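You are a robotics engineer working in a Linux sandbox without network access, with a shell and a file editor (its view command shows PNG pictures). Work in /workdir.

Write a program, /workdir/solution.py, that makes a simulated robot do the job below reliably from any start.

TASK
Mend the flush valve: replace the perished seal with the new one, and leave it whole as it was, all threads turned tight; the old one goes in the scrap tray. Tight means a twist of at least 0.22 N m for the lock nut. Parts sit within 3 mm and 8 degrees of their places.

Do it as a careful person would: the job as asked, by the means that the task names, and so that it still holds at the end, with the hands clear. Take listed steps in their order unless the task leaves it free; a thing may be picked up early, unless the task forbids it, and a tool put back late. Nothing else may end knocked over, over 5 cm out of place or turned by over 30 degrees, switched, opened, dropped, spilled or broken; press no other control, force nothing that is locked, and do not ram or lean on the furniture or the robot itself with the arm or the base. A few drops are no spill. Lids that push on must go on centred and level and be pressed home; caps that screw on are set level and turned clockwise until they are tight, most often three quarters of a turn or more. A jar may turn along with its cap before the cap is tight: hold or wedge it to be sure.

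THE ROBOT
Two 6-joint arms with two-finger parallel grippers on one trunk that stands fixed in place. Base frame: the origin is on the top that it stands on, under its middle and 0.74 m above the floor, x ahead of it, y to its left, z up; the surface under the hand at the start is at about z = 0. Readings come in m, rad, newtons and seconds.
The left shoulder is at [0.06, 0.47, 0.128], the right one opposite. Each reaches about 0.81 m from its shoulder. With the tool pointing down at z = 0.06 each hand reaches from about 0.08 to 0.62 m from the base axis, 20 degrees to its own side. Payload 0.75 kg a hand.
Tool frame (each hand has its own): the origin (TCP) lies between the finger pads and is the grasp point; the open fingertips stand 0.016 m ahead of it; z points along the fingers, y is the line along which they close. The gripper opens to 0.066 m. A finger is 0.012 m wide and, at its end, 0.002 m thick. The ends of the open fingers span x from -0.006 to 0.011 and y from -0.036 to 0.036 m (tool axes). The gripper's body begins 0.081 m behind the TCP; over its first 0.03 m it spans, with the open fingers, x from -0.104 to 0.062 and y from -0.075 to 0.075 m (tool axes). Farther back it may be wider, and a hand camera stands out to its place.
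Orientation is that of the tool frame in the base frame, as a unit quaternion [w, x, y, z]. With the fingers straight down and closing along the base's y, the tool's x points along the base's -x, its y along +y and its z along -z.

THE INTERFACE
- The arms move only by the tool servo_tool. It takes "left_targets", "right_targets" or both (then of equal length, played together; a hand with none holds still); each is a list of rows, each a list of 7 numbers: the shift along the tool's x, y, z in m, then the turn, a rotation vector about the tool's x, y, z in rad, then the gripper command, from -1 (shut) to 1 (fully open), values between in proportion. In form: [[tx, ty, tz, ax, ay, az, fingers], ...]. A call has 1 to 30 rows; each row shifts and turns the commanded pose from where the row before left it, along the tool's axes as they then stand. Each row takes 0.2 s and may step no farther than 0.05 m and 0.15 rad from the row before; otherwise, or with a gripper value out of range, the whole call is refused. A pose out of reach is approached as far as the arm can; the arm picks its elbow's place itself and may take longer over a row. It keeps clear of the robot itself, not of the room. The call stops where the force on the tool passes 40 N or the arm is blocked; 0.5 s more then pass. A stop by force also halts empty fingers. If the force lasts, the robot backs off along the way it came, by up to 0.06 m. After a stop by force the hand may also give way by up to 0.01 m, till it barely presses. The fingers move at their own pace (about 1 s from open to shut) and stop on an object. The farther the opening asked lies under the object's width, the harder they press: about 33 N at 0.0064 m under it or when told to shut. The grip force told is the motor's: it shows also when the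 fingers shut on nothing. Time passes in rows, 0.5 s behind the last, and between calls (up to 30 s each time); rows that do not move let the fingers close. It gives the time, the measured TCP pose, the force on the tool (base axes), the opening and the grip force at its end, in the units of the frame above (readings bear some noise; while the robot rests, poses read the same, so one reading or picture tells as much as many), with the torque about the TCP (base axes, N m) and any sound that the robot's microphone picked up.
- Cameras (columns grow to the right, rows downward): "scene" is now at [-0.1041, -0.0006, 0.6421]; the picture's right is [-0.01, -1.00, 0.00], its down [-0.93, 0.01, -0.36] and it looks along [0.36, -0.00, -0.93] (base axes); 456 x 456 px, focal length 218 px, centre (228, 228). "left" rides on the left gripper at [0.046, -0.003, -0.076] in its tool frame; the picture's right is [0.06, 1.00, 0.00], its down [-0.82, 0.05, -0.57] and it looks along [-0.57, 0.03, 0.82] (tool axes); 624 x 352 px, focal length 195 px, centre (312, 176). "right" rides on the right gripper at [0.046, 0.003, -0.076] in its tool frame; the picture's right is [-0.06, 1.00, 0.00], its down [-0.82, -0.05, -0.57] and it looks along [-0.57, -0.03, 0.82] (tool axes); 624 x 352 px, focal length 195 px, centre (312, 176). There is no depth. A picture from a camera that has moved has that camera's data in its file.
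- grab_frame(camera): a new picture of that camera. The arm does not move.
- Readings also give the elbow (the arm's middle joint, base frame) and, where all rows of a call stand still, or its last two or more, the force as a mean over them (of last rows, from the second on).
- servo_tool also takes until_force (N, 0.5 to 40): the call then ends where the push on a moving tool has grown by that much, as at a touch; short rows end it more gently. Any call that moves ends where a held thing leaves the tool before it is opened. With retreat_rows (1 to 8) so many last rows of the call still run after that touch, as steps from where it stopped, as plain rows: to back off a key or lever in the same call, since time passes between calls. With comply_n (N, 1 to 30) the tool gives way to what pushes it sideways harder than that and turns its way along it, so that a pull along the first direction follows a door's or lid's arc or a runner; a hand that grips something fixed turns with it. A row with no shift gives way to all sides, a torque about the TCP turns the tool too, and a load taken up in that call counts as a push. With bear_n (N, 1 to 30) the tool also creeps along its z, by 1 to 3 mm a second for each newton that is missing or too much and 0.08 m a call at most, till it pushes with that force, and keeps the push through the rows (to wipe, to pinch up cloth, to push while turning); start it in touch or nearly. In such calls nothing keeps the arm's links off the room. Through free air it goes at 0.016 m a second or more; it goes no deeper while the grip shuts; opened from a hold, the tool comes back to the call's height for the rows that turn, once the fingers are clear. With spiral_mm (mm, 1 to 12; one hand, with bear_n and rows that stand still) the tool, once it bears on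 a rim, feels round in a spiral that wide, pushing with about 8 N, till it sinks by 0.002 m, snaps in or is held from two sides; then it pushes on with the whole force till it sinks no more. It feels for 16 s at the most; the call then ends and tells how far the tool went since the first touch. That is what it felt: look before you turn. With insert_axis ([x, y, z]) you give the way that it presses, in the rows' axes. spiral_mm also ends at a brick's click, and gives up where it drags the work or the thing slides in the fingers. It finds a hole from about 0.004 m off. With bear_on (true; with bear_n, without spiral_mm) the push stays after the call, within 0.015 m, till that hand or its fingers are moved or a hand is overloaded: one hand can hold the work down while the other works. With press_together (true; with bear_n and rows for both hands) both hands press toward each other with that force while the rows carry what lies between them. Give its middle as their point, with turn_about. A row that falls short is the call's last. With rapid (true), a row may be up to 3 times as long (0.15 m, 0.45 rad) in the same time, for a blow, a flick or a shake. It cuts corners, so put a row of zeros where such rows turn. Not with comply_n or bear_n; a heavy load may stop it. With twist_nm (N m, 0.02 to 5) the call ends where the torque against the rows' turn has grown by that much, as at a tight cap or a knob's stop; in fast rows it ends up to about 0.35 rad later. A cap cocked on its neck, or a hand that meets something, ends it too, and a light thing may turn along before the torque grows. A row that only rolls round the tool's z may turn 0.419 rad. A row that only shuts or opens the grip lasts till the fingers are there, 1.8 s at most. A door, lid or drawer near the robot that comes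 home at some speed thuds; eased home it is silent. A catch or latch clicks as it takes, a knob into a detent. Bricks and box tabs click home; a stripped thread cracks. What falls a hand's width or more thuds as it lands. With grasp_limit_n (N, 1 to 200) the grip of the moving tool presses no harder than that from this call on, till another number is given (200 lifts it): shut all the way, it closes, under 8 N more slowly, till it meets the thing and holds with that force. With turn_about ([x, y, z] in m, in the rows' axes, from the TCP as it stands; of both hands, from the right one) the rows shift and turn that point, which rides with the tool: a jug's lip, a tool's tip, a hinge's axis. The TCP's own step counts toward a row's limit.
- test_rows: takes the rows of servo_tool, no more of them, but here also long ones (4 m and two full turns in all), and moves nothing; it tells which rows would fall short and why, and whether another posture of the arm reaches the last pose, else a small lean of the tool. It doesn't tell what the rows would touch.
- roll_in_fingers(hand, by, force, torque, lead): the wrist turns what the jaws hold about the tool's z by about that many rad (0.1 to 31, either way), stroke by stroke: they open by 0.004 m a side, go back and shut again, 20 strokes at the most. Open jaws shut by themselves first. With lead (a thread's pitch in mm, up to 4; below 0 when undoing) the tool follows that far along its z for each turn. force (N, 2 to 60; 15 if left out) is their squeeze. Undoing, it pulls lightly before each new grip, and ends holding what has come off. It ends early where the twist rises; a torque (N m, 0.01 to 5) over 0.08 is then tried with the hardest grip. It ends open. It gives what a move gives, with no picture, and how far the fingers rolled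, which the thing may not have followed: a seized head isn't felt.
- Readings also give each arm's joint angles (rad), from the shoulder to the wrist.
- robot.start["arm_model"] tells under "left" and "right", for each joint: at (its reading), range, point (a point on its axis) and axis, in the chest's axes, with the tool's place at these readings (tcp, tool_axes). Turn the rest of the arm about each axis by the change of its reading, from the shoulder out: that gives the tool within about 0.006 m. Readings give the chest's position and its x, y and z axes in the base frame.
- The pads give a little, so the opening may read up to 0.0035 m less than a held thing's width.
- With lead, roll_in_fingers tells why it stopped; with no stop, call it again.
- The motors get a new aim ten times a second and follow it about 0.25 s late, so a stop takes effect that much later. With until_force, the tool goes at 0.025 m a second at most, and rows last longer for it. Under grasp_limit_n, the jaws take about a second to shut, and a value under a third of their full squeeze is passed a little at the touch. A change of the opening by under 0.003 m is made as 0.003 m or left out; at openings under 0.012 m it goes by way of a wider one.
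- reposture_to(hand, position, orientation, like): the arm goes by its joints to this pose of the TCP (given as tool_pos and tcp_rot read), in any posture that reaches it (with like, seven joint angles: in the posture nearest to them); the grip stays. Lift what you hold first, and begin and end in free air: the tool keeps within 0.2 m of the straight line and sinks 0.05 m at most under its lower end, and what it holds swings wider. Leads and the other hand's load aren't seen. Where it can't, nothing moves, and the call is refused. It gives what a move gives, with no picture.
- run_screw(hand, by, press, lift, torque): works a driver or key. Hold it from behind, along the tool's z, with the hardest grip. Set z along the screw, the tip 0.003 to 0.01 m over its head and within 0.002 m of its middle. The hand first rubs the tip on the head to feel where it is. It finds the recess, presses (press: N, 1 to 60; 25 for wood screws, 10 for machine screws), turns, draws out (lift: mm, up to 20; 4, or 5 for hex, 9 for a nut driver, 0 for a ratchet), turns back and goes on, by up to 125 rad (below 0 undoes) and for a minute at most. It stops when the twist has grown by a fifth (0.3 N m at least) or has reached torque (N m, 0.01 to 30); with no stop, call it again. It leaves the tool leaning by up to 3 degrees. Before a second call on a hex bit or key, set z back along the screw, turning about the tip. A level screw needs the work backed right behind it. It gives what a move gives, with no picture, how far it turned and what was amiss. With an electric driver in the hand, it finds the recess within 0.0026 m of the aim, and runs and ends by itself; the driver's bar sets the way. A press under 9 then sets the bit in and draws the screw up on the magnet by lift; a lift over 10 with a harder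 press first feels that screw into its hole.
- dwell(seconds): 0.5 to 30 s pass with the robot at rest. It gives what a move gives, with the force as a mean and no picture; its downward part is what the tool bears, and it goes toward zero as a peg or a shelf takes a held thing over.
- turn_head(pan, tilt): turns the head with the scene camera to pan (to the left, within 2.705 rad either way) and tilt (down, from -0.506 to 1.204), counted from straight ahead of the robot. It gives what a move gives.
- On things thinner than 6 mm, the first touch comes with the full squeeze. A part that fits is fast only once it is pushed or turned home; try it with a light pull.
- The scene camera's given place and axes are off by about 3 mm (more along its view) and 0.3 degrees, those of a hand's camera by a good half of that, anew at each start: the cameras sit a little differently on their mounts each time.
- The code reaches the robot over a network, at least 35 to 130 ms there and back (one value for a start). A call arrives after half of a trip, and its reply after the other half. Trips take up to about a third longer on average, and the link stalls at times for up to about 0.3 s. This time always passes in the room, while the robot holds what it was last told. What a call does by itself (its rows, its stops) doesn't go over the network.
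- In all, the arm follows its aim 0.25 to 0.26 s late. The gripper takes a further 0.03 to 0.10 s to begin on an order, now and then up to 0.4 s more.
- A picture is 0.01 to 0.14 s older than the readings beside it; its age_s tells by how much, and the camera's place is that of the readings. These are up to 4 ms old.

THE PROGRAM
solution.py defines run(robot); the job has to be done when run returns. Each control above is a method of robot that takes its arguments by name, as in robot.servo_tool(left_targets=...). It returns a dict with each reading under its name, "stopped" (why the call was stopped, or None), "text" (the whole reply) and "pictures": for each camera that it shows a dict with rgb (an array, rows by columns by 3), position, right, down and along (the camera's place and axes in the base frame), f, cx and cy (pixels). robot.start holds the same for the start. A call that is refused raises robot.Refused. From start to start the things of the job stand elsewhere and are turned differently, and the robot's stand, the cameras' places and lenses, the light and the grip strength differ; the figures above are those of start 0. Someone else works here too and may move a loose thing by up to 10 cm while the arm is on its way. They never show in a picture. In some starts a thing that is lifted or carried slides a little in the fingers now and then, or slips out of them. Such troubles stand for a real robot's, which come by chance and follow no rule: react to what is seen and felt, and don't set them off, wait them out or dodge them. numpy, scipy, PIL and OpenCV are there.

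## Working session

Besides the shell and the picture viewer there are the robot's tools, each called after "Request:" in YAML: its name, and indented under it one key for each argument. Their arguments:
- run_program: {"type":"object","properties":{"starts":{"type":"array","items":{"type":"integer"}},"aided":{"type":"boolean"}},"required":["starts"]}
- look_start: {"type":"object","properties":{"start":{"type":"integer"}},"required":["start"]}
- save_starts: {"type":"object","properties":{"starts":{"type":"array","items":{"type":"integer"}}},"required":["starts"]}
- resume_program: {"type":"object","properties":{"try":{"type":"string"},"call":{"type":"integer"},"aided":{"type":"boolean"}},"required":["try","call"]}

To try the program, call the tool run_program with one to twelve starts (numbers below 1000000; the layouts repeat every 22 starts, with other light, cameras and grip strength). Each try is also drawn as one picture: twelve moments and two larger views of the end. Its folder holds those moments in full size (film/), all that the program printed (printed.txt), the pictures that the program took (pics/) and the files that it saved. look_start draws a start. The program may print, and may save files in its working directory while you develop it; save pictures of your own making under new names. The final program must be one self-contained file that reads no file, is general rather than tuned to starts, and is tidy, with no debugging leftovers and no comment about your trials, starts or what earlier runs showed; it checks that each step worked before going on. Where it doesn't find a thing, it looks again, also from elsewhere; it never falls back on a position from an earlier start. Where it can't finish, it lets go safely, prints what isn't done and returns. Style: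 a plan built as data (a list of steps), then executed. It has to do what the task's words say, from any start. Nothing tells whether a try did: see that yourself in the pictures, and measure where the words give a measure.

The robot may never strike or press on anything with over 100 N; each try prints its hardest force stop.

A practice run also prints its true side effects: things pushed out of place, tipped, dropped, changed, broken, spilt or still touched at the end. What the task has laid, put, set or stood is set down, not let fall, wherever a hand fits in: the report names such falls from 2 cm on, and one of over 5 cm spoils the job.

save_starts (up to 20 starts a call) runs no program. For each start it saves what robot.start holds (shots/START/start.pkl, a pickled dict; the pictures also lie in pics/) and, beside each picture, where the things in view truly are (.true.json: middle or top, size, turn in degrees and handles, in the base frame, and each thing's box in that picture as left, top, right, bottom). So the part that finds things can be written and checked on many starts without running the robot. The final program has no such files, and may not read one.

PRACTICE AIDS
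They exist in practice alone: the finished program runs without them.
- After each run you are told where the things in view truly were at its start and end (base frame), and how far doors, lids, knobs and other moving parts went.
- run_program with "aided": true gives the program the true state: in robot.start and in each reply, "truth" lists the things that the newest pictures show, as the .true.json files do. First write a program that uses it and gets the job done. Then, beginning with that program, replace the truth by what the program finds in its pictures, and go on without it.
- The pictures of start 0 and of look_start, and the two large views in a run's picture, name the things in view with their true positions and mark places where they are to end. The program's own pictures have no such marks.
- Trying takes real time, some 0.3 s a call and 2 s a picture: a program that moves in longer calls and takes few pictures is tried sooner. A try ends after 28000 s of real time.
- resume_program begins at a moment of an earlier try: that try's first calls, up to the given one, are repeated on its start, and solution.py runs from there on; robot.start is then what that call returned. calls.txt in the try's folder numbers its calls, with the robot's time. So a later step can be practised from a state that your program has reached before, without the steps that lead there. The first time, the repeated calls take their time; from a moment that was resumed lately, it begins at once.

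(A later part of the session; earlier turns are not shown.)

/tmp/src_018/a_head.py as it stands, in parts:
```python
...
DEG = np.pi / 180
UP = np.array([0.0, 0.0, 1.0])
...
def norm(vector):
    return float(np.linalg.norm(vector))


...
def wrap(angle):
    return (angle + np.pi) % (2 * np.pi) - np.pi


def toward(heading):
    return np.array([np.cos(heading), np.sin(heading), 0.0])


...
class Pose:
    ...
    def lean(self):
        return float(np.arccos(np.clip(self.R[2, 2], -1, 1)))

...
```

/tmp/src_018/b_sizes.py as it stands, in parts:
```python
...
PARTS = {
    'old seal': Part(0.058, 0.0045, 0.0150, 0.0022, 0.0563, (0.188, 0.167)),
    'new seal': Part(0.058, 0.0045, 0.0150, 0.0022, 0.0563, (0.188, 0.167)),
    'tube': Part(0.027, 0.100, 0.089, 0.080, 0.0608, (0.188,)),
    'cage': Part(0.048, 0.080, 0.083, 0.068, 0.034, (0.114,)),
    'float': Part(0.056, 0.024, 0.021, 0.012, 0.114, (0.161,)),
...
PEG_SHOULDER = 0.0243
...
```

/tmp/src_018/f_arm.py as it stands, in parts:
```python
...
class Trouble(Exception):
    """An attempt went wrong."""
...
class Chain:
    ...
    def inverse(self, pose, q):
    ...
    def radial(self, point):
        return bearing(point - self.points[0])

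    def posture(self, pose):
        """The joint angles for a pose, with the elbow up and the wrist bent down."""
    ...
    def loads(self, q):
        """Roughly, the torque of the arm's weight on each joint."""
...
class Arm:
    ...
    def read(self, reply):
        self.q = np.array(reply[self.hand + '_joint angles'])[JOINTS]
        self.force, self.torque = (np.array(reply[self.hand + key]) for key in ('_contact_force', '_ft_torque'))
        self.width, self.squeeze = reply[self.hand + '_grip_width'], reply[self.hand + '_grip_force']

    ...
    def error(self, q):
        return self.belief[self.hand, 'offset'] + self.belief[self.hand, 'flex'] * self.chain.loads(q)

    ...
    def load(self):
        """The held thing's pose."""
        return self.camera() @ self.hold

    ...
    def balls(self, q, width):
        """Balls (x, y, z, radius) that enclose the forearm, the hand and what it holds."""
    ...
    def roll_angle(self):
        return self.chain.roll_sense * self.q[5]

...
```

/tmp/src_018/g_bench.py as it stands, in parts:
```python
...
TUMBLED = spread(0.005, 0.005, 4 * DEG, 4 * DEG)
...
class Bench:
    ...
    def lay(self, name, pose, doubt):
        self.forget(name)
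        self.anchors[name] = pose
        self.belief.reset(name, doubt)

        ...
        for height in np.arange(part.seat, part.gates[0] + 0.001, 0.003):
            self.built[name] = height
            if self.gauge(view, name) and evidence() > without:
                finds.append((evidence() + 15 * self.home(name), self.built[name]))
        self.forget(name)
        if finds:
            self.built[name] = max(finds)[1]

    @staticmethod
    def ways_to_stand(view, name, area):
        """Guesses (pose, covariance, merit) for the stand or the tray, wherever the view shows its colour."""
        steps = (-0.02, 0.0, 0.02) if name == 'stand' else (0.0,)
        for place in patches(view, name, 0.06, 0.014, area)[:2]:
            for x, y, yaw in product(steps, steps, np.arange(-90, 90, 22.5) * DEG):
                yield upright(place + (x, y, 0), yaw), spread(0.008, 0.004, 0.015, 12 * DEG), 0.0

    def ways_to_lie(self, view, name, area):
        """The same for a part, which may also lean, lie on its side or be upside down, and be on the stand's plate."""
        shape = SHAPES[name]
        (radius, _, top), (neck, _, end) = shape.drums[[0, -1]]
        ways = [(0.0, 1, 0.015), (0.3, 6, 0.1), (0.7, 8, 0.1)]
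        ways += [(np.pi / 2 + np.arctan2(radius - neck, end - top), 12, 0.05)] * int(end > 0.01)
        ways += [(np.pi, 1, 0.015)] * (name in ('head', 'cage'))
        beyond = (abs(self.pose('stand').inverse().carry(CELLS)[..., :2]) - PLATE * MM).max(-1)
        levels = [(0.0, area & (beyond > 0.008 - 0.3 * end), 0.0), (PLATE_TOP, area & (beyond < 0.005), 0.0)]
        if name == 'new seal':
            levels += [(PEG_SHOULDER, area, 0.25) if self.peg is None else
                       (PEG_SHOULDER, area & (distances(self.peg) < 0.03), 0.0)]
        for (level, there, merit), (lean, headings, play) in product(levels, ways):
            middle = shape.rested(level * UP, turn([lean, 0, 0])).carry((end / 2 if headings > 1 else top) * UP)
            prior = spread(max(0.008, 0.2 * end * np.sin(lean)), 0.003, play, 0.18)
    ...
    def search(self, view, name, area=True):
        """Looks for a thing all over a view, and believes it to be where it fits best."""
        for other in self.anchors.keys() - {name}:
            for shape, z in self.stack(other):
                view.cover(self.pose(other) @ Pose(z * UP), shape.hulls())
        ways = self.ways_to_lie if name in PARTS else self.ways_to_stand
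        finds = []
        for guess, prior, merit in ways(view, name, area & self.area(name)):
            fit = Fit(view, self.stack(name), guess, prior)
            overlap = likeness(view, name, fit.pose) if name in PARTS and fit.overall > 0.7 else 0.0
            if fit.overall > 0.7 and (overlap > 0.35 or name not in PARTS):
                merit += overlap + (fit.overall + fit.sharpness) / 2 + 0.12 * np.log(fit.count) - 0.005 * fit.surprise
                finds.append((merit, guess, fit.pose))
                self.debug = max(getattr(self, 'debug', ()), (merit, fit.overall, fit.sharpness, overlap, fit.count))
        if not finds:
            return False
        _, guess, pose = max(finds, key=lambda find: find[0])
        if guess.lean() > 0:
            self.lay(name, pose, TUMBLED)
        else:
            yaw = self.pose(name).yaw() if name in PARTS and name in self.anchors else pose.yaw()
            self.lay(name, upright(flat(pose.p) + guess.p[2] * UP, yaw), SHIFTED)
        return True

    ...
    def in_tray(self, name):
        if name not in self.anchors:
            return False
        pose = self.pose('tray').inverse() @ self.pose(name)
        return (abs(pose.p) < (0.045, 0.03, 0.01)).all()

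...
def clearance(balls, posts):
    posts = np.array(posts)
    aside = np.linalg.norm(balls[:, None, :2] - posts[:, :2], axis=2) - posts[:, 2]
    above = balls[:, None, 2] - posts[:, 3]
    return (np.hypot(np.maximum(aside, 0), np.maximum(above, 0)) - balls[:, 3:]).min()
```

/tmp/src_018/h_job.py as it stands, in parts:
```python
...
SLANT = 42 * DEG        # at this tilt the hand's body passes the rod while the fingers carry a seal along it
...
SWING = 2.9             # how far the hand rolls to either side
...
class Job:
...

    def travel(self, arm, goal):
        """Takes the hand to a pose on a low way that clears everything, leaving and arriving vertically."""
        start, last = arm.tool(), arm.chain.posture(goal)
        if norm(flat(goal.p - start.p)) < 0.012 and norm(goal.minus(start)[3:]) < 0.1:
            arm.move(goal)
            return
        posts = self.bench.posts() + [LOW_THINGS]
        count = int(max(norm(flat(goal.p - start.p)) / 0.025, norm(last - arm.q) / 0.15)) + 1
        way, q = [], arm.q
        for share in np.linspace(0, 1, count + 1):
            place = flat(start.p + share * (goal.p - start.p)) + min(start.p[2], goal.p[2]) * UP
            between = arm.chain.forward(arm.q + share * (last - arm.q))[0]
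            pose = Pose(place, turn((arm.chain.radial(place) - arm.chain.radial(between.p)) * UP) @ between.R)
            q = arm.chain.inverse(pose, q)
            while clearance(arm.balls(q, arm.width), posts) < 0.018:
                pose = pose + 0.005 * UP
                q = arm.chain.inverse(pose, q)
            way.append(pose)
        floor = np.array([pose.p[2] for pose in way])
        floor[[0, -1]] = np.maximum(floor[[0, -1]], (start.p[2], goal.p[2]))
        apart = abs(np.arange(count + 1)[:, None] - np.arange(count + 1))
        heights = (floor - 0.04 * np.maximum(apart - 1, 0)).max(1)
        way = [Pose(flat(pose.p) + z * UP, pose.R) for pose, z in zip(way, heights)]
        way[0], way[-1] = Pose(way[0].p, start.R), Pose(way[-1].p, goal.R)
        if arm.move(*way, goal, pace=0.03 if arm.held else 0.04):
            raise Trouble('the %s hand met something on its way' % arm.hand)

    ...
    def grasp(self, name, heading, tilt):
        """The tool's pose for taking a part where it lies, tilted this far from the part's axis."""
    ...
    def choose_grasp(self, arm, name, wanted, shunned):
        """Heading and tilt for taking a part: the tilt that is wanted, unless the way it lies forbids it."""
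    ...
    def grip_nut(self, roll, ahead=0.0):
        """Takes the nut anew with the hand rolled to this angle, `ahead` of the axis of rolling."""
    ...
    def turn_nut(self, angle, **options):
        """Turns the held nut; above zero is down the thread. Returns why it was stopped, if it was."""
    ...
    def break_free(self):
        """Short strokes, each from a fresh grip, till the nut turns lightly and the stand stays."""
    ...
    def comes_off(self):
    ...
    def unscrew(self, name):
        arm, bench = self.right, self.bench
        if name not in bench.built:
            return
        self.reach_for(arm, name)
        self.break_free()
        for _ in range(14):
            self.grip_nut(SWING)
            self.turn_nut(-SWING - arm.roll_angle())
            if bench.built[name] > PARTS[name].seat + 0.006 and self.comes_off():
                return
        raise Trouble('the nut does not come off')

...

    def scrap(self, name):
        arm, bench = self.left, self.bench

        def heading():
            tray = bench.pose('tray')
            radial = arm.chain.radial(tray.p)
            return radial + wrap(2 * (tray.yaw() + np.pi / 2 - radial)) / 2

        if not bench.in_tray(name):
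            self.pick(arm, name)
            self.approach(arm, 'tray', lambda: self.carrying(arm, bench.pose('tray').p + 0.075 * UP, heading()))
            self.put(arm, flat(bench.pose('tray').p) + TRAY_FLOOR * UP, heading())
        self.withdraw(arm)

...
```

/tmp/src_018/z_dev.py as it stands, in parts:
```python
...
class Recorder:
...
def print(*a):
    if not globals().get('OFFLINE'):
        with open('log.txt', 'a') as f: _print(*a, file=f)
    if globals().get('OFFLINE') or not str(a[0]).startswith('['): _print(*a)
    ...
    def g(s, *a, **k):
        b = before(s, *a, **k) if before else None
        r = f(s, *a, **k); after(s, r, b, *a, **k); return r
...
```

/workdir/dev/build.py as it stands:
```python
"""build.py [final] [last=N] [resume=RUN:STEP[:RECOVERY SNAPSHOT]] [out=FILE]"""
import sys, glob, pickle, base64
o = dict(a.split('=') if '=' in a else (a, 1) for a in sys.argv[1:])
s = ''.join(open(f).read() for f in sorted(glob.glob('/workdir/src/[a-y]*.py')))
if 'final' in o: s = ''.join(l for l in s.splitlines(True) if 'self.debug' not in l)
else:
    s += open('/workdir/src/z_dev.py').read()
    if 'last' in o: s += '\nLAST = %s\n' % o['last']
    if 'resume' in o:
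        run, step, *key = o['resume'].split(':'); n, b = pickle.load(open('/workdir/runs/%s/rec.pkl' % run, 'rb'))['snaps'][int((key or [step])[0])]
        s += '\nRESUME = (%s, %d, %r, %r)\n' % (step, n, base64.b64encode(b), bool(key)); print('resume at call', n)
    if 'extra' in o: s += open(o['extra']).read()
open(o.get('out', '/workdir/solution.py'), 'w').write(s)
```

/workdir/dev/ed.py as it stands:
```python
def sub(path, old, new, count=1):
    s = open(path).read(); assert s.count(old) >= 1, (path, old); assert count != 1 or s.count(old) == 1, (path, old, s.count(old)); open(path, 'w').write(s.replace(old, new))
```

```bash
cd /workdir && for s in 12 20; do awk '/DROPPED new seal/{on=1} on' runs/018_start$s/log.txt | head -24 | cut -c1-180; echo; done; awk '/DROPPED nut/{on=1} on' runs/018_start4/log.txt | head -12 | cut -c1-180; echo;  awk '/DROPPED nut/{on=1} on' runs/018_start20/log.txt | grep -v -E "settle|sight stand True" | head -40 | cut -c1-160
```

```text
[371 454s] DROPPED new seal from [213.6  81.   66.8] ['g', 'travel', 'approach']
While trying to put on the new seal: the new seal was dropped for practice.
[371 454s] RECOVER new seal snapshot 105
[373 456s]   move [213.8  81.4 130. ] miss [-2.  -3.6  4.3] F [-0.1  0.2 -3.9] 
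[375 463s]   move [134.1 -98.3 232.9] miss [-3.3  2.5  6.3] F [1.5 8.4 3.3] 
[376 -1s]   sight stand True ov0.97 sh0.43 su1 n465 moved [-0.2 -0.2 -0.4] [133.6 -97.6  -0.1] y-0 t0.2 T(135 -100 0 y90 t0)
[376 -1s]   search_rod new seal None T(204 112 24 y127 t0)
[377 469s]   move [ 300.1 -423.1  320. ] miss [  0.2 -10.6  -0.9] F [-5.7  1.  -5. ] 
[378 473s]   move [213.6  81.  240. ] miss [-7.3 -1.4  1.6] F [-2.3  7.8 -5.4] 
[379 -1s]   search new seal True [200.1 112.1  23.8] y-0 t0.0 m2.40 ov0.99 sh0.86 li0.92 n105 T(204 112 24 y127 t0)
[380 478s]   move [200.1 112.1  74.5] miss [ 4.4 -2.1 -0.4] F [ 1.6 -6.1 -0.3] 
[381 -1s]   search new seal True [201.7 111.8  23.8] y-0 t0.0 m2.23 ov0.87 sh0.68 li0.91 n104 T(204 112 24 y127 t0)
[382 484s]   move [300.1 422.9 320. ] miss [-1.3  1.6  0.7] F [-4.1  1.  -4.7] 
[384 494s]   move [201.1 111.8  79.5] miss [-30.8   9.6   4.7] F [  0.  -17.7  -2.7] 
[385 -1s]   sight new seal True ov0.92 sh0.54 su2 n105 moved [0.9 0.9 0.3] [202.7 112.7  23.8] y0 t0.1 T(204 112 24 y127 t0)
While trying to put on the new seal: a pose is out of reach.
[385 -1s] RECOVER new seal snapshot 106
While trying to put on the new seal: a pose is out of reach.
[386 498s] RECOVER new seal snapshot 107
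While trying to put on the new seal: a pose is out of reach.
[387 498s] RECOVER new seal snapshot 108
While trying to put on the new seal: a pose is out of reach.
[388 499s] RECOVER new seal snapshot 109
While trying to put on the new seal: a pose is out of reach.

[505 590s] DROPPED new seal from [117.5 124.5  39.7] ['g', 'lift', 'pick']
While trying to put on the new seal: the new seal was dropped for practice.
[505 590s] RECOVER new seal snapshot 108
[507 592s]   move [117.5 124.5 130. ] miss [-1.7  1.2  7.3] F [ 1.   1.9 -4.2] 
[509 600s]   move [138.3 -97.6 232. ] miss [-0.7 -2.3  2.4] F [1.6 8.4 3.1] 
[510 -1s]   sight stand True ov0.99 sh0.73 su2 n472 moved [-0.3 -0.1 -0.7] [139.6 -98.   -1.1] y1 t0.4 T(135 -100 0 y91 t0)
[510 -1s]   search_rod new seal None T(110 128 24 y123 t0)
[511 606s]   move [ 299.8 -422.9  320. ] miss [ 0.8 -5.2 -8.9] F [-5.   0.9 -5.3] 
[512 610s]   move [117.5 124.5 240. ] miss [-14.1  -2.2   4.3] F [ 0.6  7.3 -3.9] 
[513 -1s]   search new seal True [110.6 131.7  23.8] y0 t0.0 m2.43 ov0.99 sh0.88 li0.95 n104 T(110 128 24 y123 t0)
[514 613s]   move [110.6 131.7  74.5] miss [ 3.2 -1.7  0.4] F [ 0.  -1.6  2.5] 
[515 -1s]   search new seal True [112.6 130.   23.8] y0 t0.0 m2.38 ov0.96 sh0.82 li0.93 n104 T(110 128 24 y123 t0)
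[516 620s]   move [299.8 423.1 320. ] miss [-0.8  2.8 -3.9] F [-5.1  0.  -5.2] 
[518 629s]   move [119.7 127.4  74.9] miss [-24.2   5.4   6.5] F [ -4.3 -16.2  -1.1] 
[519 -1s]   sight new seal True ov0.83 sh0.83 su0 n105 moved [-1.5 -0.2  0. ] [111.2 129.8  23.8] y0 t0.0 T(110 128 24 y123 t0)
While trying to put on the new seal: a pose is out of reach.
[519 -1s] RECOVER new seal snapshot 109
[521 635s]   move [ 95.8 133.4 130. ] miss [ 0.5 -0.  -0.2] F [-1.7 -6.5  0.1] 
While trying to put on the new seal: a pose is out of reach.
[522 636s] RECOVER new seal snapshot 110
While trying to put on the new seal: a pose is out of reach.
[524 639s] RECOVER new seal snapshot 111
While trying to put on the new seal: a pose is out of reach.
[526 642s] RECOVER new seal snapshot 112

[80 122s] DROPPED nut from [  45.7 -156.5  232.6] ['g', 'travel', 'put']
While trying to unscrew the nut and take it off: the nut was dropped for practice.
[80 122s] RECOVER nut snapshot 100
[81 122s] SOUND heard: thud, thud
[84 134s]   move [  36.  -149.6  232.7] miss [-0.  -1.  -1.5] F [ 1.4 -2.7 -2.4] 
[85 -1s]   sight stand True ov0.95 sh0.55 su1 n483 moved [-0.6 -0.1 -0.3] [  35.9 -150.4   -0.4] y2 t0.1 T(35 -150 0 y90 t0)
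[85 -1s]   search_rod nut None T(1931 -3814 -741 y-106 t90)
[86 136s]   move [  45.7 -156.5  240. ] miss [ 2.  -0.7  1.5] F [-0.5  7.5  3.1] 
[87 -1s]   search nut False  T(1931 -3814 -741 y-106 t90)
[88 141s]   move [ 300.1 -422.9  320. ] miss [ 1.7 -2.8 -3.2] F [-2.3  0.4 -2.9] 
[90 -1s]   search nut True [198.6 568.1  17.1] y55 t89.4 m1.53 ov0.71 sh0.67 li0.44 n87 
[91 149s]   move [204.4 564.1  84. ] miss [-0.6 -2.6 -0.7] F [ 4.7  0.6 -0.4] 

[95 140s] DROPPED nut from [138.1 -97.9 225.9] ['g', 'lift', 'park']
While trying to unscrew the nut and take it off: the nut was dropped for practice.
[95 140s] RECOVER nut snapshot 100
[99 151s]   move [139.4 -98.  232.7] miss [ 1.3  1.  -0.2] F [2.4 7.9 2.3] 
[100 -1s]   search_rod nut 0.1813946609999656 T(135 -100 180 y-75 t0)
[101 154s]   move [138.9 -98.  245.5] miss [-0.  -0.1  1.4] F [-1.  -7.5 -4.2] 
[103 156s]   move [138.9 -98.5 225.5] miss [ 0.8  0.5 -0.3] F [1.2 8.3 2.4] 
[105 157s]   move [139.  -98.5 200.5] miss [-0.6  0.3  0.8] F [1.8 7.1 1.3] 
[109 -1s]   gauge nut True ov1.00 sh0.73 su1 n88 z 181.4 -> 181.3 T(135 -100 180 y-75 t0)
[112 163s]   take nut tilt 0 w 0.0301 gf 32.7 F [-0.1 -0.8 -0.4] T [ 9. 17.  6.]
[113 164s]   move* [ 139.2 -100.8  199.1] miss [-0.  -0.2  1.1] F [1.2 4.3 8.2] foot 180.5
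[114 165s]   roll -0.300 {} got -0.274 F [1.1 5.8 6.9] T [ -5.  10. -53.] w 0.0309
[115 -1s]   load nut ov0.97 sh0.65 su0 n69 grip [ 2.5  0.1 19.3] [-0.6  0.3] [139.2 -98.4 180.6] y18 t0.1 T(135 -100 180 y-73 t0)
[120 -1s]   gauge nut True ov0.97 sh0.68 su0 n88 z 181.4 -> 181.2 T(135 -100 180 y-73 t0)
[122 170s]   take nut tilt 0 w 0.0308 gf 33.1 F [1.3 4.9 1.6] T [-10.  16.   4.]
[123 171s]   move* [139.4 -99.7 198.1] miss [-0.  -0.2  2.3] F [0.9 7.  6.6] foot 181.7
[124 172s]   roll -0.300 {} got -0.277 F [0.9 6.2 5.6] T [ -4.  11. -55.] w 0.0303
[125 -1s]   load nut ov0.99 sh0.61 su1 n68 grip [ 2.8  0.1 19.1] [-0.6  0.4] [139.5 -98.2 181.3] y17 t0.4 T(135 -100 180 y-73 t0)
[130 -1s]   gauge nut True ov1.00 sh0.68 su0 n88 z 181.3 -> 181.2 T(135 -100 180 y-73 t0)
[132 178s]   take nut tilt 0 w 0.0299 gf 33.6 F [-0.4  1.7 -0.4] T [ 0. -9. -5.]
[133 179s]   move* [139.7 -99.1 198.3] miss [0.1 0.3 1.3] F [0.2 5.  7.4] foot 180.7
[134 179s]   roll -0.300 {} got -0.281 F [-0.6  8.8  6.8] T [-11.  20. -38.] w 0.0304
[135 -1s]   load nut ov0.96 sh0.60 su7 n68 grip [-3.1  0.  18.5] [0.3 0.7] [139.8 -97.9 181.2] y18 t0.7 T(135 -100 180 y-73 t0)
[140 -1s]   gauge nut True ov0.99 sh0.70 su0 n87 z 181.2 -> 181.1 T(135 -100 180 y-73 t0)
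[141 184s]   move [141.  -99.4 200.3] miss [ 1.1 -1.5 -1.2] F [-2.2 -7.2 -2.2] 
[142 185s]   move [141.  -99.4 200.3] miss [-1.5 -0.7 -0.1] F [-1.1 -5.7 -2.1] 
[144 186s]   take nut tilt 0 w 0.0308 gf 32.6 F [-0.1  2.   3.1] T [-1.  2.  2.]
[145 187s]   move* [140.3 -99.6 198.7] miss [0.1 0.3 1.3] F [0.9 5.2 8. ] foot 180.6
[146 188s]   roll -0.300 {} got -0.267 F [-0.8  6.8  5.4] T [ -8.  -3. -76.] w 0.0303
[147 -1s]   load nut ov0.99 sh0.65 su1 n67 grip [ 0.2  0.1 19.2] [-0.5  0.4] [139.4 -97.8 181.2] y17 t0.2 T(135 -100 180 y-73 t0)
[152 -1s]   gauge nut True ov0.98 sh0.72 su0 n87 z 181.2 -> 181.3 T(135 -100 180 y-73 t0)
[153 192s]   move [141.4 -98.6 200.7] miss [ 0.7 -0.6  0.4] F [-1.4 -7.2 -3.5] 
[155 194s]   take nut tilt 0 w 0.0304 gf 32.9 F [-0.3 -0.8 -0.6] T [  0. -13.  -6.]
[156 195s]   move* [141.8 -99.4 200.1] miss [0.1 0.4 1.2] F [0.2 4.3 6.9] foot 180.9
[157 196s]   roll -0.300 {} got -0.281 F [1.2 2.9 0.5] T [-14.   8. -40.] w 0.0308
[158 -1s]   load nut ov0.91 sh0.44 su3 n70 grip [ 4.8  0.3 20.3] [-0.4  0.2] [139.8 -97.9 180.8] y17 t0.2 T(135 -100 180 y-73 t0)
[163 -1s]   gauge nut True ov0.98 sh0.60 su0 n87 z 181.4 -> 181.1 T(135 -100 180 y-73 t0)
[164 200s]   move [141.2 -98.1 200.5] miss [-0.5  0.   0.3] F [-0.8 -7.1 -2.6] 
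[165 202s]   take nut tilt 0 w 0.0306 gf 33.2 F [-0.9 -7.5 -0.6] T [35. -1.  8.]
[166 202s]   move* [141.4 -98.6 199.6] miss [-0.  -0.1  1. ] F [1.1 4.5 8.2] foot 180.4
```

```bash
cd /workdir && awk '/does not come loose/{on=1} on' runs/018_start20/log.txt | grep -v -E "settle|sight stand True" | head -24 | cut -c1-160; echo; awk '/DROPPED nut/{exit} 1' runs/018_start20/log.txt | grep -E "roll|gauge|move\*" | tail -12 | cut -c1-150; echo; for s in 1 10 19; do awk '/DROPPED nut/{on=1} /STEP 4/{exit} on' runs/018_start$s/log.txt | grep -E "search|roll|gauge|take" | head -7| cut -c1-150; echo; done;  awk '/DROPPED new seal/{on=1} /STEP 10/{exit} on' runs/018_start1/log.txt | grep -E "search|While|take|move" | head -14 | cut -c1-150
```

```text
While trying to unscrew the nut and take it off: the nut does not come loose.
[213 236s] RECOVER nut snapshot 101
[217 240s]   move [139.3 -98.6 232.9] miss [-0.9 -0.3 -0.8] F [ 0.6  0.1 -4. ] 
[218 -1s]   search_rod nut 0.1806937949722736 T(135 -100 180 y-72 t0)
[219 243s]   move [139.2 -97.9 245. ] miss [ 0.6 -0.   1.7] F [-2.5 -7.4 -3.6] 
[221 244s]   move [139.2 -98.3 225. ] miss [0.  1.9 0.7] F [0.5 7.6 3.2] 
[223 246s]   move [139.  -98.3 200.1] miss [ 1.5  0.2 -2. ] F [1.8 8.3 2.1] 
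[225 246s]   move [139.5 -98.5 200.1] miss [ 0.4 -0.9 -2.2] F [ 0.4  0.7 -4.3] 
[226 247s]   move [139.5 -98.5 200.1] miss [0.3 0.6 1.3] F [ 0.1 -1.2 -2.4] 
[228 -1s]   gauge nut True ov0.98 sh0.69 su0 n87 z 180.7 -> 180.6 T(135 -100 180 y-72 t0)
[229 250s]   move [ 139.5 -100.4  199.9] miss [ 0.  -0.8 -1.5] F [1.4 7.8 1.4] 
[231 252s]   take nut tilt 0 w 0.0303 gf 33.2 F [-1.6 -3.8  0. ] T [  1. -11.  -3.]
[232 253s]   move* [ 139.6 -100.8  196.9] miss [-0.1 -0.2  0.9] F [-0.4  1.2  4. ] foot 179.8
[233 254s]   roll -0.300 {} got -0.277 F [-0.9  2.5  3. ] T [  6.  -1. -53.] w 0.0309
[234 -1s]   load nut ov0.94 sh0.63 su1 n69 grip [ 1.5  0.1 17.3] [-0.4  0.1] [139.6 -98.4 180.5] y17 t0.4 T(135 -100 180 y-72 t0)
[239 -1s]   gauge nut True ov0.98 sh0.69 su1 n88 z 180.6 -> 181.3 T(135 -101 180 y-72 t0)
[240 258s]   move [ 140.1 -101.2  200.8] miss [ 0.4 -0.9  0.3] F [-1.5 -3.1 -3. ] 
[242 260s]   take nut tilt 0 w 0.0308 gf 33.2 F [-2.  -2.6  0.5] T [-8. -5. -1.]
[243 261s]   move* [ 140.2 -100.9  199.9] miss [-0.  -0.1  1.6] F [-0.2  4.8  6.8] foot 181.4
[244 262s]   roll -0.300 {} got -0.286 F [0.1 0.3 3.7] T [ -3.   4. -12.] w 0.0308
[245 263s]   roll -0.300 {} got -0.302 F [0.  0.8 2.3] T [-5. -2. -9.] w 0.0308
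[246 -1s]   load nut ov1.00 sh0.57 su1 n69 grip [ 2.4  0.2 20.4] [-0.9 -0.1] [139.9 -98.7 181.1] y35 t1.2 T(135 -100 180 y-38 t1)
[251 -1s]   gauge nut True ov0.98 sh0.69 su0 n88 z 181.4 -> 181.2 T(135 -100 180 y-38 t0)
[252 268s]   move [139.9 -98.4 200.6] miss [ 0.3 -0.1  0.3] F [-0.4 -6.5 -2.7] 

[62 -1s]   gauge nut True ov1.00 sh0.69 su0 n87 z 177.1 -> 176.9 T(135 -100 177 y42 t0)
[65 99s]   roll -5.787 {} got -5.776 F [-0.8 -0.2  5.7] T [  1. -27.  -9.] w 0.0299
[69 -1s]   gauge nut True ov0.98 sh0.74 su0 n87 z 178.0 -> 178.5 T(135 -100 178 y13 t0)
[72 110s]   roll -5.794 {} got -5.777 F [-0.3  1.3  0.2] T [  9. -10.  -9.] w 0.0299
[73 111s]   move* [139.6 -98.2 200.3] miss [-0.7  0.2 -3. ] F [ -0.9  -6.5 -11.4] foot 179.0
[78 -1s]   gauge nut True ov0.98 sh0.73 su0 n87 z 179.6 -> 179.4 T(135 -100 179 y-16 t0)
[82 124s]   roll -5.799 {} got -5.782 F [0.3 1.9 1. ] T [ -6. -27.  -9.] w 0.0299
[83 124s]   move* [139.3 -97.9 201.8] miss [ 0.2  0.1 -3.2] F [  0.3  -6.  -10.5] foot 180.3
[88 -1s]   gauge nut True ov0.99 sh0.70 su0 n87 z 180.6 -> 180.6 T(135 -100 180 y-44 t0)
[92 137s]   roll -5.799 {} got -5.786 F [1.3 0.4 0.5] T [10. -3. -6.] w 0.0299
[93 138s]   move* [139.1 -97.8 202.2] miss [-0.7 -0.4  0. ] F [-0.8 -4.4 -3. ] foot 183.9
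[94 139s]   move* [138.4 -98.3 205.2] miss [-0.1 -0.3 -0.9] F [ 0.2 -3.  -3.7] foot 186.0

While trying to unscrew the nut and take it off: the nut was dropped for practice.
[89 -1s]   search_rod nut None T(127 -212 0 y20 t0)
[91 -1s]   search nut True [ 118.6 -213.6   -0.9] y-0 t0.0 m1.88 ov1.00 sh0.60 li0.55 n87 T(127 -212 0 y20 t0)
[93 -1s]   search nut True [ 123.3 -210.5   -0.9] y-0 t0.0 m2.02 ov0.98 sh0.40 li0.79 n88 T(127 -212 0 y20 t0)
[103 166s]   take nut tilt 0 w 0.0308 gf 29.7 F [1.9 2.6 1.3] T [ 1. -2. 14.]

While trying to unscrew the nut and take it off: the nut was dropped for practice.
[99 -1s]   search_rod nut 0.18088794278649312 T(135 -150 180 y-68 t0)
[107 -1s]   gauge nut True ov0.99 sh0.57 su1 n88 z 180.9 -> 180.9 T(135 -150 180 y-68 t0)
[109 152s]   take nut tilt 0 w 0.0302 gf 29.7 F [-0.4  4.8  2.3] T [-14.   6.  -5.]
[111 153s]   roll -0.300 {} got -0.272 F [0.4 5.4 3.5] T [ -9.  16. -54.] w 0.0311
[117 -1s]   gauge nut True ov0.99 sh0.55 su0 n87 z 181.0 -> 180.8 T(135 -150 180 y-66 t0)
[120 159s]   take nut tilt 0 w 0.0309 gf 30.3 F [-2.1 -6.9  0.6] T [13. -8. -4.]

While trying to unscrew the nut and take it off: the nut was dropped for practice.
[99 -1s]   search_rod nut None T(271 -253 0 y142 t180)
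[101 -1s]   search nut True [ 266.2 -252.2   -0.9] y-0 t0.0 m2.21 ov1.00 sh0.89 li0.73 n87 T(271 -253 0 y142 t180)
[103 -1s]   search nut True [ 271.5 -247.1   -0.9] y-0 t0.0 m2.14 ov1.00 sh0.69 li0.76 n87 T(271 -253 0 y142 t180)
[110 161s]   take nut tilt 0 w 0.0308 gf 29.2 F [-0.5 -0.8  1.2] T [ 7. -8.  4.]

While trying to put on the new seal: the new seal was dropped for practice.
[355 510s]   move [101.6  20.9 130. ] miss [-0.1  0.1  7.3] F [-0.8 -1.  -4. ] 
[357 515s]   move [  27.9 -146.   231.6] miss [-1.6  0.9  0.1] F [-0.8  6.4  1.6] 
[358 -1s]   sight stand True ov0.98 sh0.58 su1 n456 moved [-0.1 -0.2 -0. ] [  29.8 -146.7   -1.4] y0 t0.5 T(35 -150 0 y90 t0)
[358 -1s]   search_rod new seal None T(102 20 24 y103 t0)
[359 521s]   move [ 300.1 -423.   320. ] miss [-2.6 -6.7 -5.9] F [-6.   0.2 -4. ] 
[361 -1s]   search new seal True [105.9  25.5  -0.5] y-0 t0.0 m2.44 ov1.00 sh0.94 li0.91 n105 T(102 20 24 y103 t0)
[362 530s]   move [105.9  25.5  74.5] miss [-18.5   6.2   6.7] F [ -0.4 -10.8  -1. ] 
[363 -1s]   search new seal True [95.2 23.  23.8] y-0 t0.0 m2.29 ov0.87 sh0.77 li0.92 n104 T(102 20 24 y103 t0)
[365 545s]   move [95.4 23.6 79.5] miss [-0.3  2.5 -2.5] F [ -2.9 -17.5  -2.4] 
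[366 -1s]   sight new seal True ov0.90 sh0.79 su3 n104 moved [ 0.1  0.8 -1.2] [95.3 23.6 23.7] y-0 t0.0 T(102 20 24 y103 t0)
[367 547s]   move [102.8  23.1  54.9] miss [-7.3  2.6 14.2] F [ 1.2 17.3  0.6] 
[368 -1s]   sight new seal True ov0.75 sh0.61 su1 n105 moved [-0.2 -0.5 -0. ] [95.2 23.2 23.7] y0 t0.1 T(102 20 24 y103 t0)
[369 548s]   move [102.7  22.7  29.9] miss [-7.1  3.2 39.2] F [ 1.3 12.1 -0.6] 
```

```bash
cd /workdir && cat > dev/snap.py <<'EOF'
import pickle,glob,zlib,sys,traceback
for f in sorted(glob.glob('/workdir/src/[a-h]*.py')): exec(compile(open(f).read(),f,'exec'))
np.set_printoptions(precision=3,suppress=True,linewidth=200)
def thaw(o):
    if isinstance(o, tuple) and len(o) == 3 and isinstance(o[0], str) and o[0] == 'OBJ':
        x = object.__new__(globals()[o[1]]); x.__dict__.update({k: thaw(v) for k, v in o[2].items()}); return x
    if isinstance(o, dict): return {k: thaw(v) for k, v in o.items()}
    if isinstance(o, np.ndarray) and o.dtype == np.float16: return o.astype(np.float32)
    return o
def snap(run,key):
    job=thaw(pickle.loads(zlib.decompress(pickle.load(open('/workdir/runs/%s/rec.pkl'%run,'rb'))['snaps'][key][1]))); job.arms=job.right,job.left
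    for a in job.arms: a.belief=job.bench.belief
    return job
EOF
python3 - <<'EOF'
exec(open('/workdir/dev/snap.py').read())
for run,key in (('018_start12',9),('018_start12',106),('018_start20',9),('018_start20',109)):
    j=snap(run,key); a=j.right
    h,t=j.choose_grasp(a,'new seal',SLANT,set()); g=j.grasp('new seal',h,t); print(run,key,'heading-radial',wrap(h-a.chain.radial(g.p))/DEG,t/DEG,a.chain.posture(g),a.chain.posture(g+.045*UP),'now',a.q, a.error(a.q))
    a.follow=lambda *x,**k: None
    try: j.travel(a,g+.045*UP)
    except Trouble: print(traceback.format_exc()[-600:])
EOF
```

```text
018_start12 9 heading-radial -104.29628844951054 42.0 [1.091 0.999 0.781 0.747 1.401 1.446] [1.091 0.956 0.713 0.737 1.483 1.522] now [ 0.164 -0.353  1.613  0.026  1.848 -0.056] [-0.005  0.006 -0.002  0.002  0.017  0.017]
018_start12 106 heading-radial -104.29769949022976 42.0 [1.093 1.009 0.761 0.747 1.408 1.453] [1.093 0.967 0.69  0.738 1.49  1.529] now [ 1.545  0.97   0.548 -0.48   1.532  1.487] [-0.004  0.008 -0.003 -0.001  0.017  0.015]
Traceback (most recent call last):
  File "<stdin>", line 6, in <module>
  File "/workdir/src/h_job.py", line 41, in travel
    q = arm.chain.inverse(pose, q)
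  File "/workdir/src/f_arm.py", line 70, in inverse
    raise Trouble('a pose is out of reach')
Trouble: a pose is out of reach

018_start20 9 heading-radial -119.36993275603511 42.0 [1.258 0.841 1.089 0.796 1.11  1.534] [1.258 0.783 1.042 0.763 1.185 1.615] now [ 0.157 -0.342  1.634  0.009  1.89  -0.082] [ 0.002 -0.001 -0.005  0.019 -0.032  0.048]
018_start20 109 heading-radial -15.016455246503353 -25.0 [ 1.528  0.699  1.225 -0.176  0.807  0.399] [ 1.528  0.648  1.16  -0.159  0.921  0.373] now [1.297 1.009 0.583 0.674 1.569 1.541] [ 0.002 -0.004 -0.006  0.019 -0.032  0.048]
Traceback (most recent call last):
  File "<stdin>", line 6, in <module>
  File "/workdir/src/h_job.py", line 44, in travel
    q = arm.chain.inverse(pose, q)
  File "/workdir/src/f_arm.py", line 70, in inverse
    raise Trouble('a pose is out of reach')
Trouble: a pose is out of reach
```

```bash
cd /workdir && python3 - <<'EOF'
import pickle,numpy as np
for run,calls in (('018_start12',(383,384)),('018_start20',(517,518)),('018_start1',(362,365,367,369))):
    R=pickle.load(open('runs/%s/rec.pkl'%run,'rb'))
    for c in calls:
        n,k,r=R['log'][c-1]; h='right' if 'right_targets' in k else 'left'
        t=r['text']; extra=[l for l in t.split('\n') if not l.startswith(('left_','right_','time','chest','head'))]
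        print(run,c,h,len(k[h+'_targets']),np.round(r[h+'_joint angles'],2),np.round(r[h+'_tool_pos'],3),extra)
EOF
```

```text
018_start12 383 right 30 [ 1.51  0.72  0.    1.01 -0.44  1.35  1.45] [0.178 0.077 0.087] ["right joints allow a turn about the tool's z of: [1.571, -4.363]"]
018_start12 384 right 3 [ 1.54  0.97  0.    0.55 -0.48  1.53  1.49] [0.168 0.125 0.088] ["right joints allow a turn about the tool's z of: [1.571, -4.538]"]
018_start20 517 right 30 [1.28 0.88 0.   0.83 0.65 1.49 1.38] [0.106 0.101 0.074] ["right joints allow a turn about the tool's z of: [1.571, -4.363]"]
018_start20 518 right 2 [1.3  1.01 0.   0.58 0.67 1.57 1.54] [0.098 0.125 0.075] ["right joints allow a turn about the tool's z of: [1.396, -4.538]"]
018_start1 362 right 28 [ 1.53  0.55  0.    1.27 -0.05  1.29  0.61] [0.09  0.034 0.077] ["right joints allow a turn about the tool's z of: [2.443, -2.094]"]
018_start1 365 right 21 [ 1.46  0.95  0.    0.63  0.1   1.97 -2.84] [0.098 0.028 0.072] ["right joints allow a turn about the tool's z of: [5.76, -0.175]"]
018_start1 367 right 17 [ 1.45  0.84  0.    0.84  0.11  1.78 -3.04] [0.098 0.028 0.063] ['right hand out of reach, approached as far as the arm can: row 3 (row 3: joint 6 at its end (1 is at the shoulder); short by 0.002 m and 0.122 rad)', "right joints allow a turn about the tool's z of: [6.109, 0.0]"]
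018_start1 369 right 15 [ 1.45  0.84  0.    0.84  0.11  1.78 -3.04] [0.098 0.028 0.063] ['right hand out of reach, approached as far as the arm can: row 1 (row 1: joint 6 at its end (1 is at the shoulder); short by 0.003 m and 0.122 rad)', "right joints allow a turn about the tool's z of: [6.109, 0.0]"]
```

```bash
cd /workdir && python3 - <<'EOF'
import re,glob,numpy as np
for pat in ('017','018'):
    M=[]
    for f in sorted(glob.glob('runs/%s_*/log.txt'%pat)):
        step=0
        for l in open(f):
            m=re.search(r'STEP (\d+)',l)
            if m: step=int(m[1])
            m=re.search(r'move \[(.*?)\] miss \[(.*?)\]',l)
            if m:
                g,d=(np.array(x.split(),float) for x in m.groups()); M.append((np.linalg.norm(d),f[5:-8],step,g,d))
    n=np.array([m[0] for m in M]); print(pat,len(n),np.percentile(n,[50,90,99,100]).round(1))
    for m in sorted(M,key=lambda m:-m[0])[:12]: print('  ',m[1:])
EOF
```

```text
017 1585 [ 1.8  6.3 10.6 15.1]
   ('017_start220', 8, array([304.8,  -3.6,  60. ]), array([ -1. ,   5.7, -14. ]))
   ('017_start229', 8, array([302.2,  -4.2,  60. ]), array([  1.1,   7.1, -12.3]))
   ('017_start231', 8, array([300.2,  -4. ,  60. ]), array([ -1.2,   6.8, -12.2]))
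   ('017_start222', 9, array([149.6,  74.9,  74.9]), array([  4.8,  -0.4, -13. ]))
   ('017_start230', 8, array([373.2,   7.3,  60. ]), array([ -0.4,   3.9, -13.2]))
   ('017_start226', 8, array([301.4,  -3.4,  60. ]), array([ -1.5,   5.5, -11.9]))
   ('017_start228', 8, array([298.8,  -3.2,  60. ]), array([ -0.4,   5.3, -11.8]))
   ('017_start225', 8, array([302.1,  -2.6,  60. ]), array([ -0.5,   5.9, -11.4]))
   ('017_start221', 9, array([105.2,  17.5,  74.9]), array([  1.7,  -5.7, -10.7]))
   ('017_start227', 8, array([301.4,  -3.5,  60. ]), array([ -0.6,   5.4, -10.9]))
   ('017_start222', 8, array([301.8,  -1.9,  60.1]), array([ -2.2,   6.2, -10.1]))
   ('017_start224', 8, array([302.8,  -2.6,  60. ]), array([ -2.7,   4.1, -10.8]))
018 1054 [ 2.1  6.7 15.9 40. ]
   ('018_start1', 9, array([102.7,  22.7,  29.9]), array([-7.1,  3.2, 39.2]))
   ('018_start1', 9, array([ 110.6, -138.6,  222.8]), array([ 19.6, -18.3,  23.6]))
   ('018_start12', 9, array([201.1, 111.8,  79.5]), array([-30.8,   9.6,   4.7]))
   ('018_start20', 9, array([119.7, 127.4,  74.9]), array([-24.2,   5.4,   6.5]))
   ('018_start1', 9, array([ 198.2, -691.6,   33.8]), array([ 14.8,   6.3, -15.1]))
   ('018_start20', 8, array([294.9,  -2.4,  59.5]), array([-18.4, -10.7,   0.9]))
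   ('018_start1', 9, array([105.9,  25.5,  74.5]), array([-18.5,   6.2,   6.7]))
   ('018_start12', 9, array([209.9, 107.1,  74.9]), array([-16.5,   4.8,  -5.3]))
   ('018_start1', 7, array([ 345.2, -543.6,  112.6]), array([ -6.3,   5.4, -14.2]))
   ('018_start1', 9, array([102.8,  23.1,  54.9]), array([-7.3,  2.6, 14.2]))
   ('018_start19', 8, array([295.5,  -3.5,  59.5]), array([-14. ,  -7.8,  -0.1]))
   ('018_start1', 8, array([293.1,  -1.5,  59.5]), array([-13.1,  -7.2,   4.8]))
```

```bash
cd /workdir && for d in runs/017_*; do echo "$(basename $d): $(grep -E 'roll -0.300' $d/log.txt | sed -E 's/.*T \[(.*)\] w.*/\1/' | awk '{printf "%s ", $3}')"; done; cat > /tmp/e15.py <<'EOF'
exec(open('/tmp/ed.py').read())
B='/workdir/src/g_bench.py'; J='/workdir/src/h_job.py'; A='/workdir/src/f_arm.py'
sub(B, """        if guess.lean() > 0:
            self.lay(name, pose, TUMBLED)
""", """        if name == 'new seal' and guess.p[2] > PEG_SHOULDER - 0.001:
            self.peg = None
        if guess.lean() > 0:
            self.lay(name, pose, TUMBLED)
""")
sub(J, """            q = arm.chain.inverse(pose, q)
            while clearance(arm.balls(q, arm.width), posts) < 0.018:
                pose = pose + 0.005 * UP
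                q = arm.chain.inverse(pose, q)
            way.append(pose)
""", """            pose, q = self.raised_clear(arm, pose, q, posts)
            way.append(pose)
""")
sub(J, """    def travel(self, arm, goal):""", '''    @staticmethod
    def raised_clear(arm, pose, q, posts):
        """A pose and its joint angles, raised till the arm clears the posts and drawn in where it can't reach."""
        for _ in range(90):
            with suppress(Trouble):
                angles = arm.chain.inverse(pose, q)
                if angles[2] > 0.3:
                    if clearance(arm.balls(angles, arm.width), posts) >= 0.018:
                        return pose, angles
                    pose, q = pose + 0.005 * UP, angles
                    continue
            pose = pose + -0.005 * toward(arm.chain.radial(pose.p))
        raise Trouble('the %s hand finds no way' % arm.hand)

    def travel(self, arm, goal):''')
sub(J, """        self.break_free()
        for _ in range(14):
            self.grip_nut(SWING)
            self.turn_nut(-SWING - arm.roll_angle())
""", """        fallen_back = bench.built[name] > PARTS[name].seat + 0.0065
        if not fallen_back:
            self.break_free()
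        for _ in range(14):
            self.grip_nut(SWING)
            if fallen_back and self.comes_off():
                return
            self.turn_nut(-SWING - arm.roll_angle())
""")
EOF
python3 /tmp/e15.py; python3 dev/build.py resume=018_start20:3:100 last=4
```

```text
017_start220: -19. -17. 
017_start221: -18. -14. 
017_start222: -17. -13. 
017_start223: -21. -14. 
017_start224: -16. -14. 
017_start225: -18. -12. 
017_start226: -18. -14. 
017_start227: -16. -11. 
017_start228: -19. -15. 
017_start229: -17. -14. 
017_start230: -34. -11. -12. 
017_start231: -19. -16. 
resume at call 95
```

Request:
resume_program:
  try: "018_start20"
  call: 95
  aided: true

```text
start 20: the program ran to its end; ended at 140 s after 0 calls; force stops 0; side effects: none; picture: runs/019_start20/film.png
truly, at the start (base frame, m): new seal middle [0.11, 0.129, 0.026], turned 122.0 degrees; valve cage middle [0.135, -0.1, 0.074], turned 90.0 degrees; half-flush float middle [0.135, -0.1, 0.126], turned 90.0 degrees; valve head middle [0.135, -0.1, 0.163], turned 90.0 degrees; lock nut middle [0.135, -0.1, 0.18], turned 90.0 degrees; scrap tray top [0.207, 0.271, 0.003], turned 92.0 degrees; flush valve stand middle [0.135, -0.1, 0.094], turned 90.0 degrees; seal peg middle [0.11, 0.129, 0.018], turned 122.0 degrees; scrap tray middle [0.207, 0.271, 0.014], turned 92.0 degrees; spare peg middle [0.02, 0.32, 0.018], turned 90.0 degrees
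truly, at the end (base frame, m): new seal middle [0.11, 0.129, 0.026], turned 122.0 degrees; valve cage middle [0.135, -0.1, 0.074], turned 90.0 degrees; half-flush float middle [0.135, -0.1, 0.126], turned 90.0 degrees; valve head middle [0.135, -0.1, 0.163], turned 90.0 degrees; lock nut middle [0.135, -0.1, 0.187], turned -75.0 degrees; scrap tray top [0.207, 0.271, 0.003], turned 92.0 degrees; flush valve stand middle [0.135, -0.1, 0.094], turned 90.0 degrees; seal peg middle [0.11, 0.129, 0.018], turned 122.0 degrees; flush valve leaflet middle [-0.186, -0.135, 0.133], turned 93.0 degrees; scrap tray middle [0.207, 0.271, 0.014], turned 92.0 degrees; spare peg middle [0.02, 0.32, 0.018], turned 90.0 degrees
Traceback (most recent call last):
  File "solution.py", line 1805, in run
    try: job.recover(PLAN[0].thing)
         ~~~~~~~~~~~^^^^^^^^^^^^^^^
  File "solution.py", line 1790, in _rec
    key = 100 + len([k for k in SNAPS if k >= 100]); SNAPS[key] = (REC.n, zlib.compress(pickle.dumps(freeze(job)))); dump()
                                                                                                     ~~~~~~^^^^^
  File "solution.py", line 1769, in freeze
    if isinstance(o, (Pose, Belief, Bench, Arm, Chain, Job)): return ('OBJ', type(o).__name__, {k: freeze(v) for k, v in o.__dict__.items() if k not in ('robot', 'arms', 'debug') and not (k == 'belief' and not isinstance(o, Bench))})
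       ~~~~~~~~~~^^^^^^^^^^^^^^^^^^^^^^^^^^^^^^^^^^^^^^^^^^^
TypeError: isinstance() arg 2 must be a type, a tuple of types, or a union
```

```bash
cd /workdir && sed -i 's/isinstance(o, (Pose, Belief, Bench, Arm, Chain, Job))/isinstance(o, (Pose, Belief, Bench, Arm, Chain, _Job))/' src/z_dev.py && python3 dev/build.py resume=018_start20:3:100 last=4
```

```text
resume at call 95
```

Request:
resume_program:
  try: "018_start20"
  call: 95
  aided: true

```text
start 20: the program ran to its end; ended at 177 s after 27 calls; force stops 0; side effects: none; picture: runs/020_start20/film.png
truly, at the start (base frame, m): new seal middle [0.11, 0.129, 0.026], turned 122.0 degrees; valve cage middle [0.135, -0.1, 0.074], turned 90.0 degrees; half-flush float middle [0.135, -0.1, 0.126], turned 90.0 degrees; valve head middle [0.135, -0.1, 0.163], turned 90.0 degrees; lock nut middle [0.135, -0.1, 0.18], turned 90.0 degrees; scrap tray top [0.207, 0.271, 0.003], turned 92.0 degrees; flush valve stand middle [0.135, -0.1, 0.094], turned 90.0 degrees; seal peg middle [0.11, 0.129, 0.018], turned 122.0 degrees; scrap tray middle [0.207, 0.271, 0.014], turned 92.0 degrees; spare peg middle [0.02, 0.32, 0.018], turned 90.0 degrees
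truly, at the end (base frame, m): new seal middle [0.11, 0.129, 0.026], turned 122.0 degrees; valve cage middle [0.135, -0.1, 0.074], turned 90.0 degrees; half-flush float middle [0.135, -0.1, 0.126], turned 90.0 degrees; valve head middle [0.135, -0.1, 0.163], turned 90.0 degrees; lock nut middle [0.251, -0.261, 0.007], turned 60.0 degrees; scrap tray top [0.207, 0.271, 0.003], turned 92.0 degrees; flush valve stand middle [0.135, -0.1, 0.094], turned 90.0 degrees; filter mat middle [0.33, -0.52, 0.008], turned 93.0 degrees; scrap tray middle [0.207, 0.271, 0.014], turned 92.0 degrees; seal peg middle [0.11, 0.129, 0.018], turned 122.0 degrees; spare peg middle [0.02, 0.32, 0.018], turned 90.0 degrees; flush valve leaflet middle [-0.186, -0.135, 0.133], turned 93.0 degrees
The valve has its new seal and its nut is tight; the old seal is in the scrap tray.
```

```bash
cd /workdir && grep -v -E "settle|sight stand True" $(ls -d runs/*_start20 | tail -1)/log.txt | head -40 | cut -c1-160
```

```text
[95 140s] RECOVER nut snapshot 100
[99 151s]   move [139.4 -98.  232.7] miss [ 2.1  0.8 -0.2] F [1.9 6.2 1.7] 
[100 -1s]   search_rod nut 0.18122979415378435 T(135 -100 180 y-75 t0)
[100 -1s] STEP 3 unscrew the nut and take it off real 28 offsets [ -4.1  -1.6   7.2  25.  -28.1  14.1]
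[101 154s]   move [139.2 -97.5 245.2] miss [-0.9  0.1  0.9] F [-1.1 -7.1 -4.3] 
[103 155s]   move [139.2 -98.4 225.2] miss [1.2 1.  0.2] F [1.4 7.3 2. ] 
[105 156s]   move [139.1 -98.4 200.3] miss [-0.9  0.2  0.9] F [1.1 3.6 2.2] 
[109 -1s]   gauge nut True ov0.99 sh0.71 su0 n87 z 181.2 -> 181.1 T(135 -100 180 y-75 t0)
[111 162s]   take nut tilt 0 w 0.0299 gf 32.9 F [0.8 4.  0.9] T [-1. 11.  4.]
[112 163s]   move* [138.8 -96.3 204.7] miss [ 0.3 -0.3 -0.9] F [-1.  -3.5 -3.4] foot 182.7
[113 164s]   move* [139.2 -96.7 206.8] miss [ 0.  -0.   0.3] F [-0.2 -3.5 -3.5] foot 186.0
[114 165s]   move [139.2 -96.2 226.6] miss [-0.1 -0.8 -1.8] F [ 0.6 -1.6 -3.9] foot 203.7
[115 -1s]   load nut ov1.00 sh0.78 su0 n67 grip [-1.9  0.1 20.7] [0.2 0.6] [139.5 -98.9 204.1] y3 t0.2 T(135 -100 204 y-74 t0)
[116 172s]   move [ 257.  -261.6   42.7] miss [-2.1  2.7  0.6] F [ 1.  -0.4  2.1] foot 22.6
[117 -1s]   load nut ov1.00 sh0.72 su1 n67 grip [-1.8 -0.  20.5] [-0.2  0.4] [ 255.7 -257.2   22.7] y137 t1.3 T(250 -259 21 y60 t1)
[118 173s]   move [ 256.8 -261.5   24.5] miss [-1.1  2.   1.3] F [1.3 0.3 2. ] foot 5.3
[119 174s]   move* [ 256.8 -261.5   19. ] miss [-0.8  1.   2.3] F [-3.3 -0.2 13.5] foot 0.8
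[121 176s]   move [ 257.3 -262.8   53. ] miss [-0.4 -1.  -1.6] F [-0.7 -0.6 -4.9] 
[122 -1s]   sight nut True ov1.00 sh0.68 su1 n87 moved [-0.2 -0.7  0.5] [ 256.8 -259.6    0.1] y137 t0.0 T(251 -261 0 y60 t0)
The valve has its new seal and its nut is tight; the old seal is in the scrap tray.
[122 -1s] END real 115
```

```bash
cd /workdir && cat > /tmp/e16.py <<'EOF'
exec(open('/tmp/ed.py').read())
J='/workdir/src/h_job.py'
sub(J, """    def scrap(self, name):
        arm, bench""", """    def scrap(self, name):
        \"\"\"Sets a part down in the tray; one that has merely fallen in is taken up and set down again.\"\"\"
        arm, bench""")
sub(J, "        if not bench.in_tray(name):\n", "        if not bench.in_tray(name) or arm.lost.pop(name, None) is not None:\n")
EOF
python3 /tmp/e16.py; sed -e 's/^CHANCE = .*/CHANCE = lambda step: 0.85 * (step >= 8)/' -e 's/^ROW = .*/ROW = lambda rng: rng.integers(8, 60)/' /tmp/drop2.py > /tmp/drop3.py; export OMP_NUM_THREADS=1 OPENBLAS_NUM_THREADS=1; (python3 dev/mock.py 20 extra=/tmp/drop3.py > /tmp/m1.txt 2>&1 & python3 dev/mock.py 12 extra=/tmp/drop2.py > /tmp/m2.txt 2>&1; wait); grep -E "DROPPED|RESULT|Not done|Error" /tmp/m1.txt | cut -c1-170;  grep -E "While|RESULT|Not done|Error" /tmp/m2.txt | grep -v practice | cut -c1-170; python3 dev/build.py extra=/tmp/drop3.py
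```

```text
[181 205s] DROPPED old seal from [ 141.6 -101.1  188.6] ['g', 'lift', 'pick']
[259 299s] DROPPED new seal from [ 141.3 -102.9   63.8] ['g', 'thread_on', 'put_on']
[281 325s] DROPPED tube from [133.4 -99.7 256.8] ['g', 'thread_on', 'put_on']
[299 351s] DROPPED cage from [ 132.8 -100.7  202.3] ['g', 'thread_on', 'put_on']
[321 379s] DROPPED float from [ 133.6 -101.3  134.8] ['g', 'thread_on', 'put_on']
[361 419s] DROPPED nut from [134.2 -99.7 210.3] ['g', 'peck', 'thread_on']
RESULT 20 hard 6 t 532 mast 34@14 table 20@8 things 11@6 cage yaw -120 old seal [-0.6  0.   3. ]
RESULT 12 hard 10 t 683 mast 34@14 table 21@8 things 11@6 cage yaw -78 old seal [-0.1 -2.   3. ]
```

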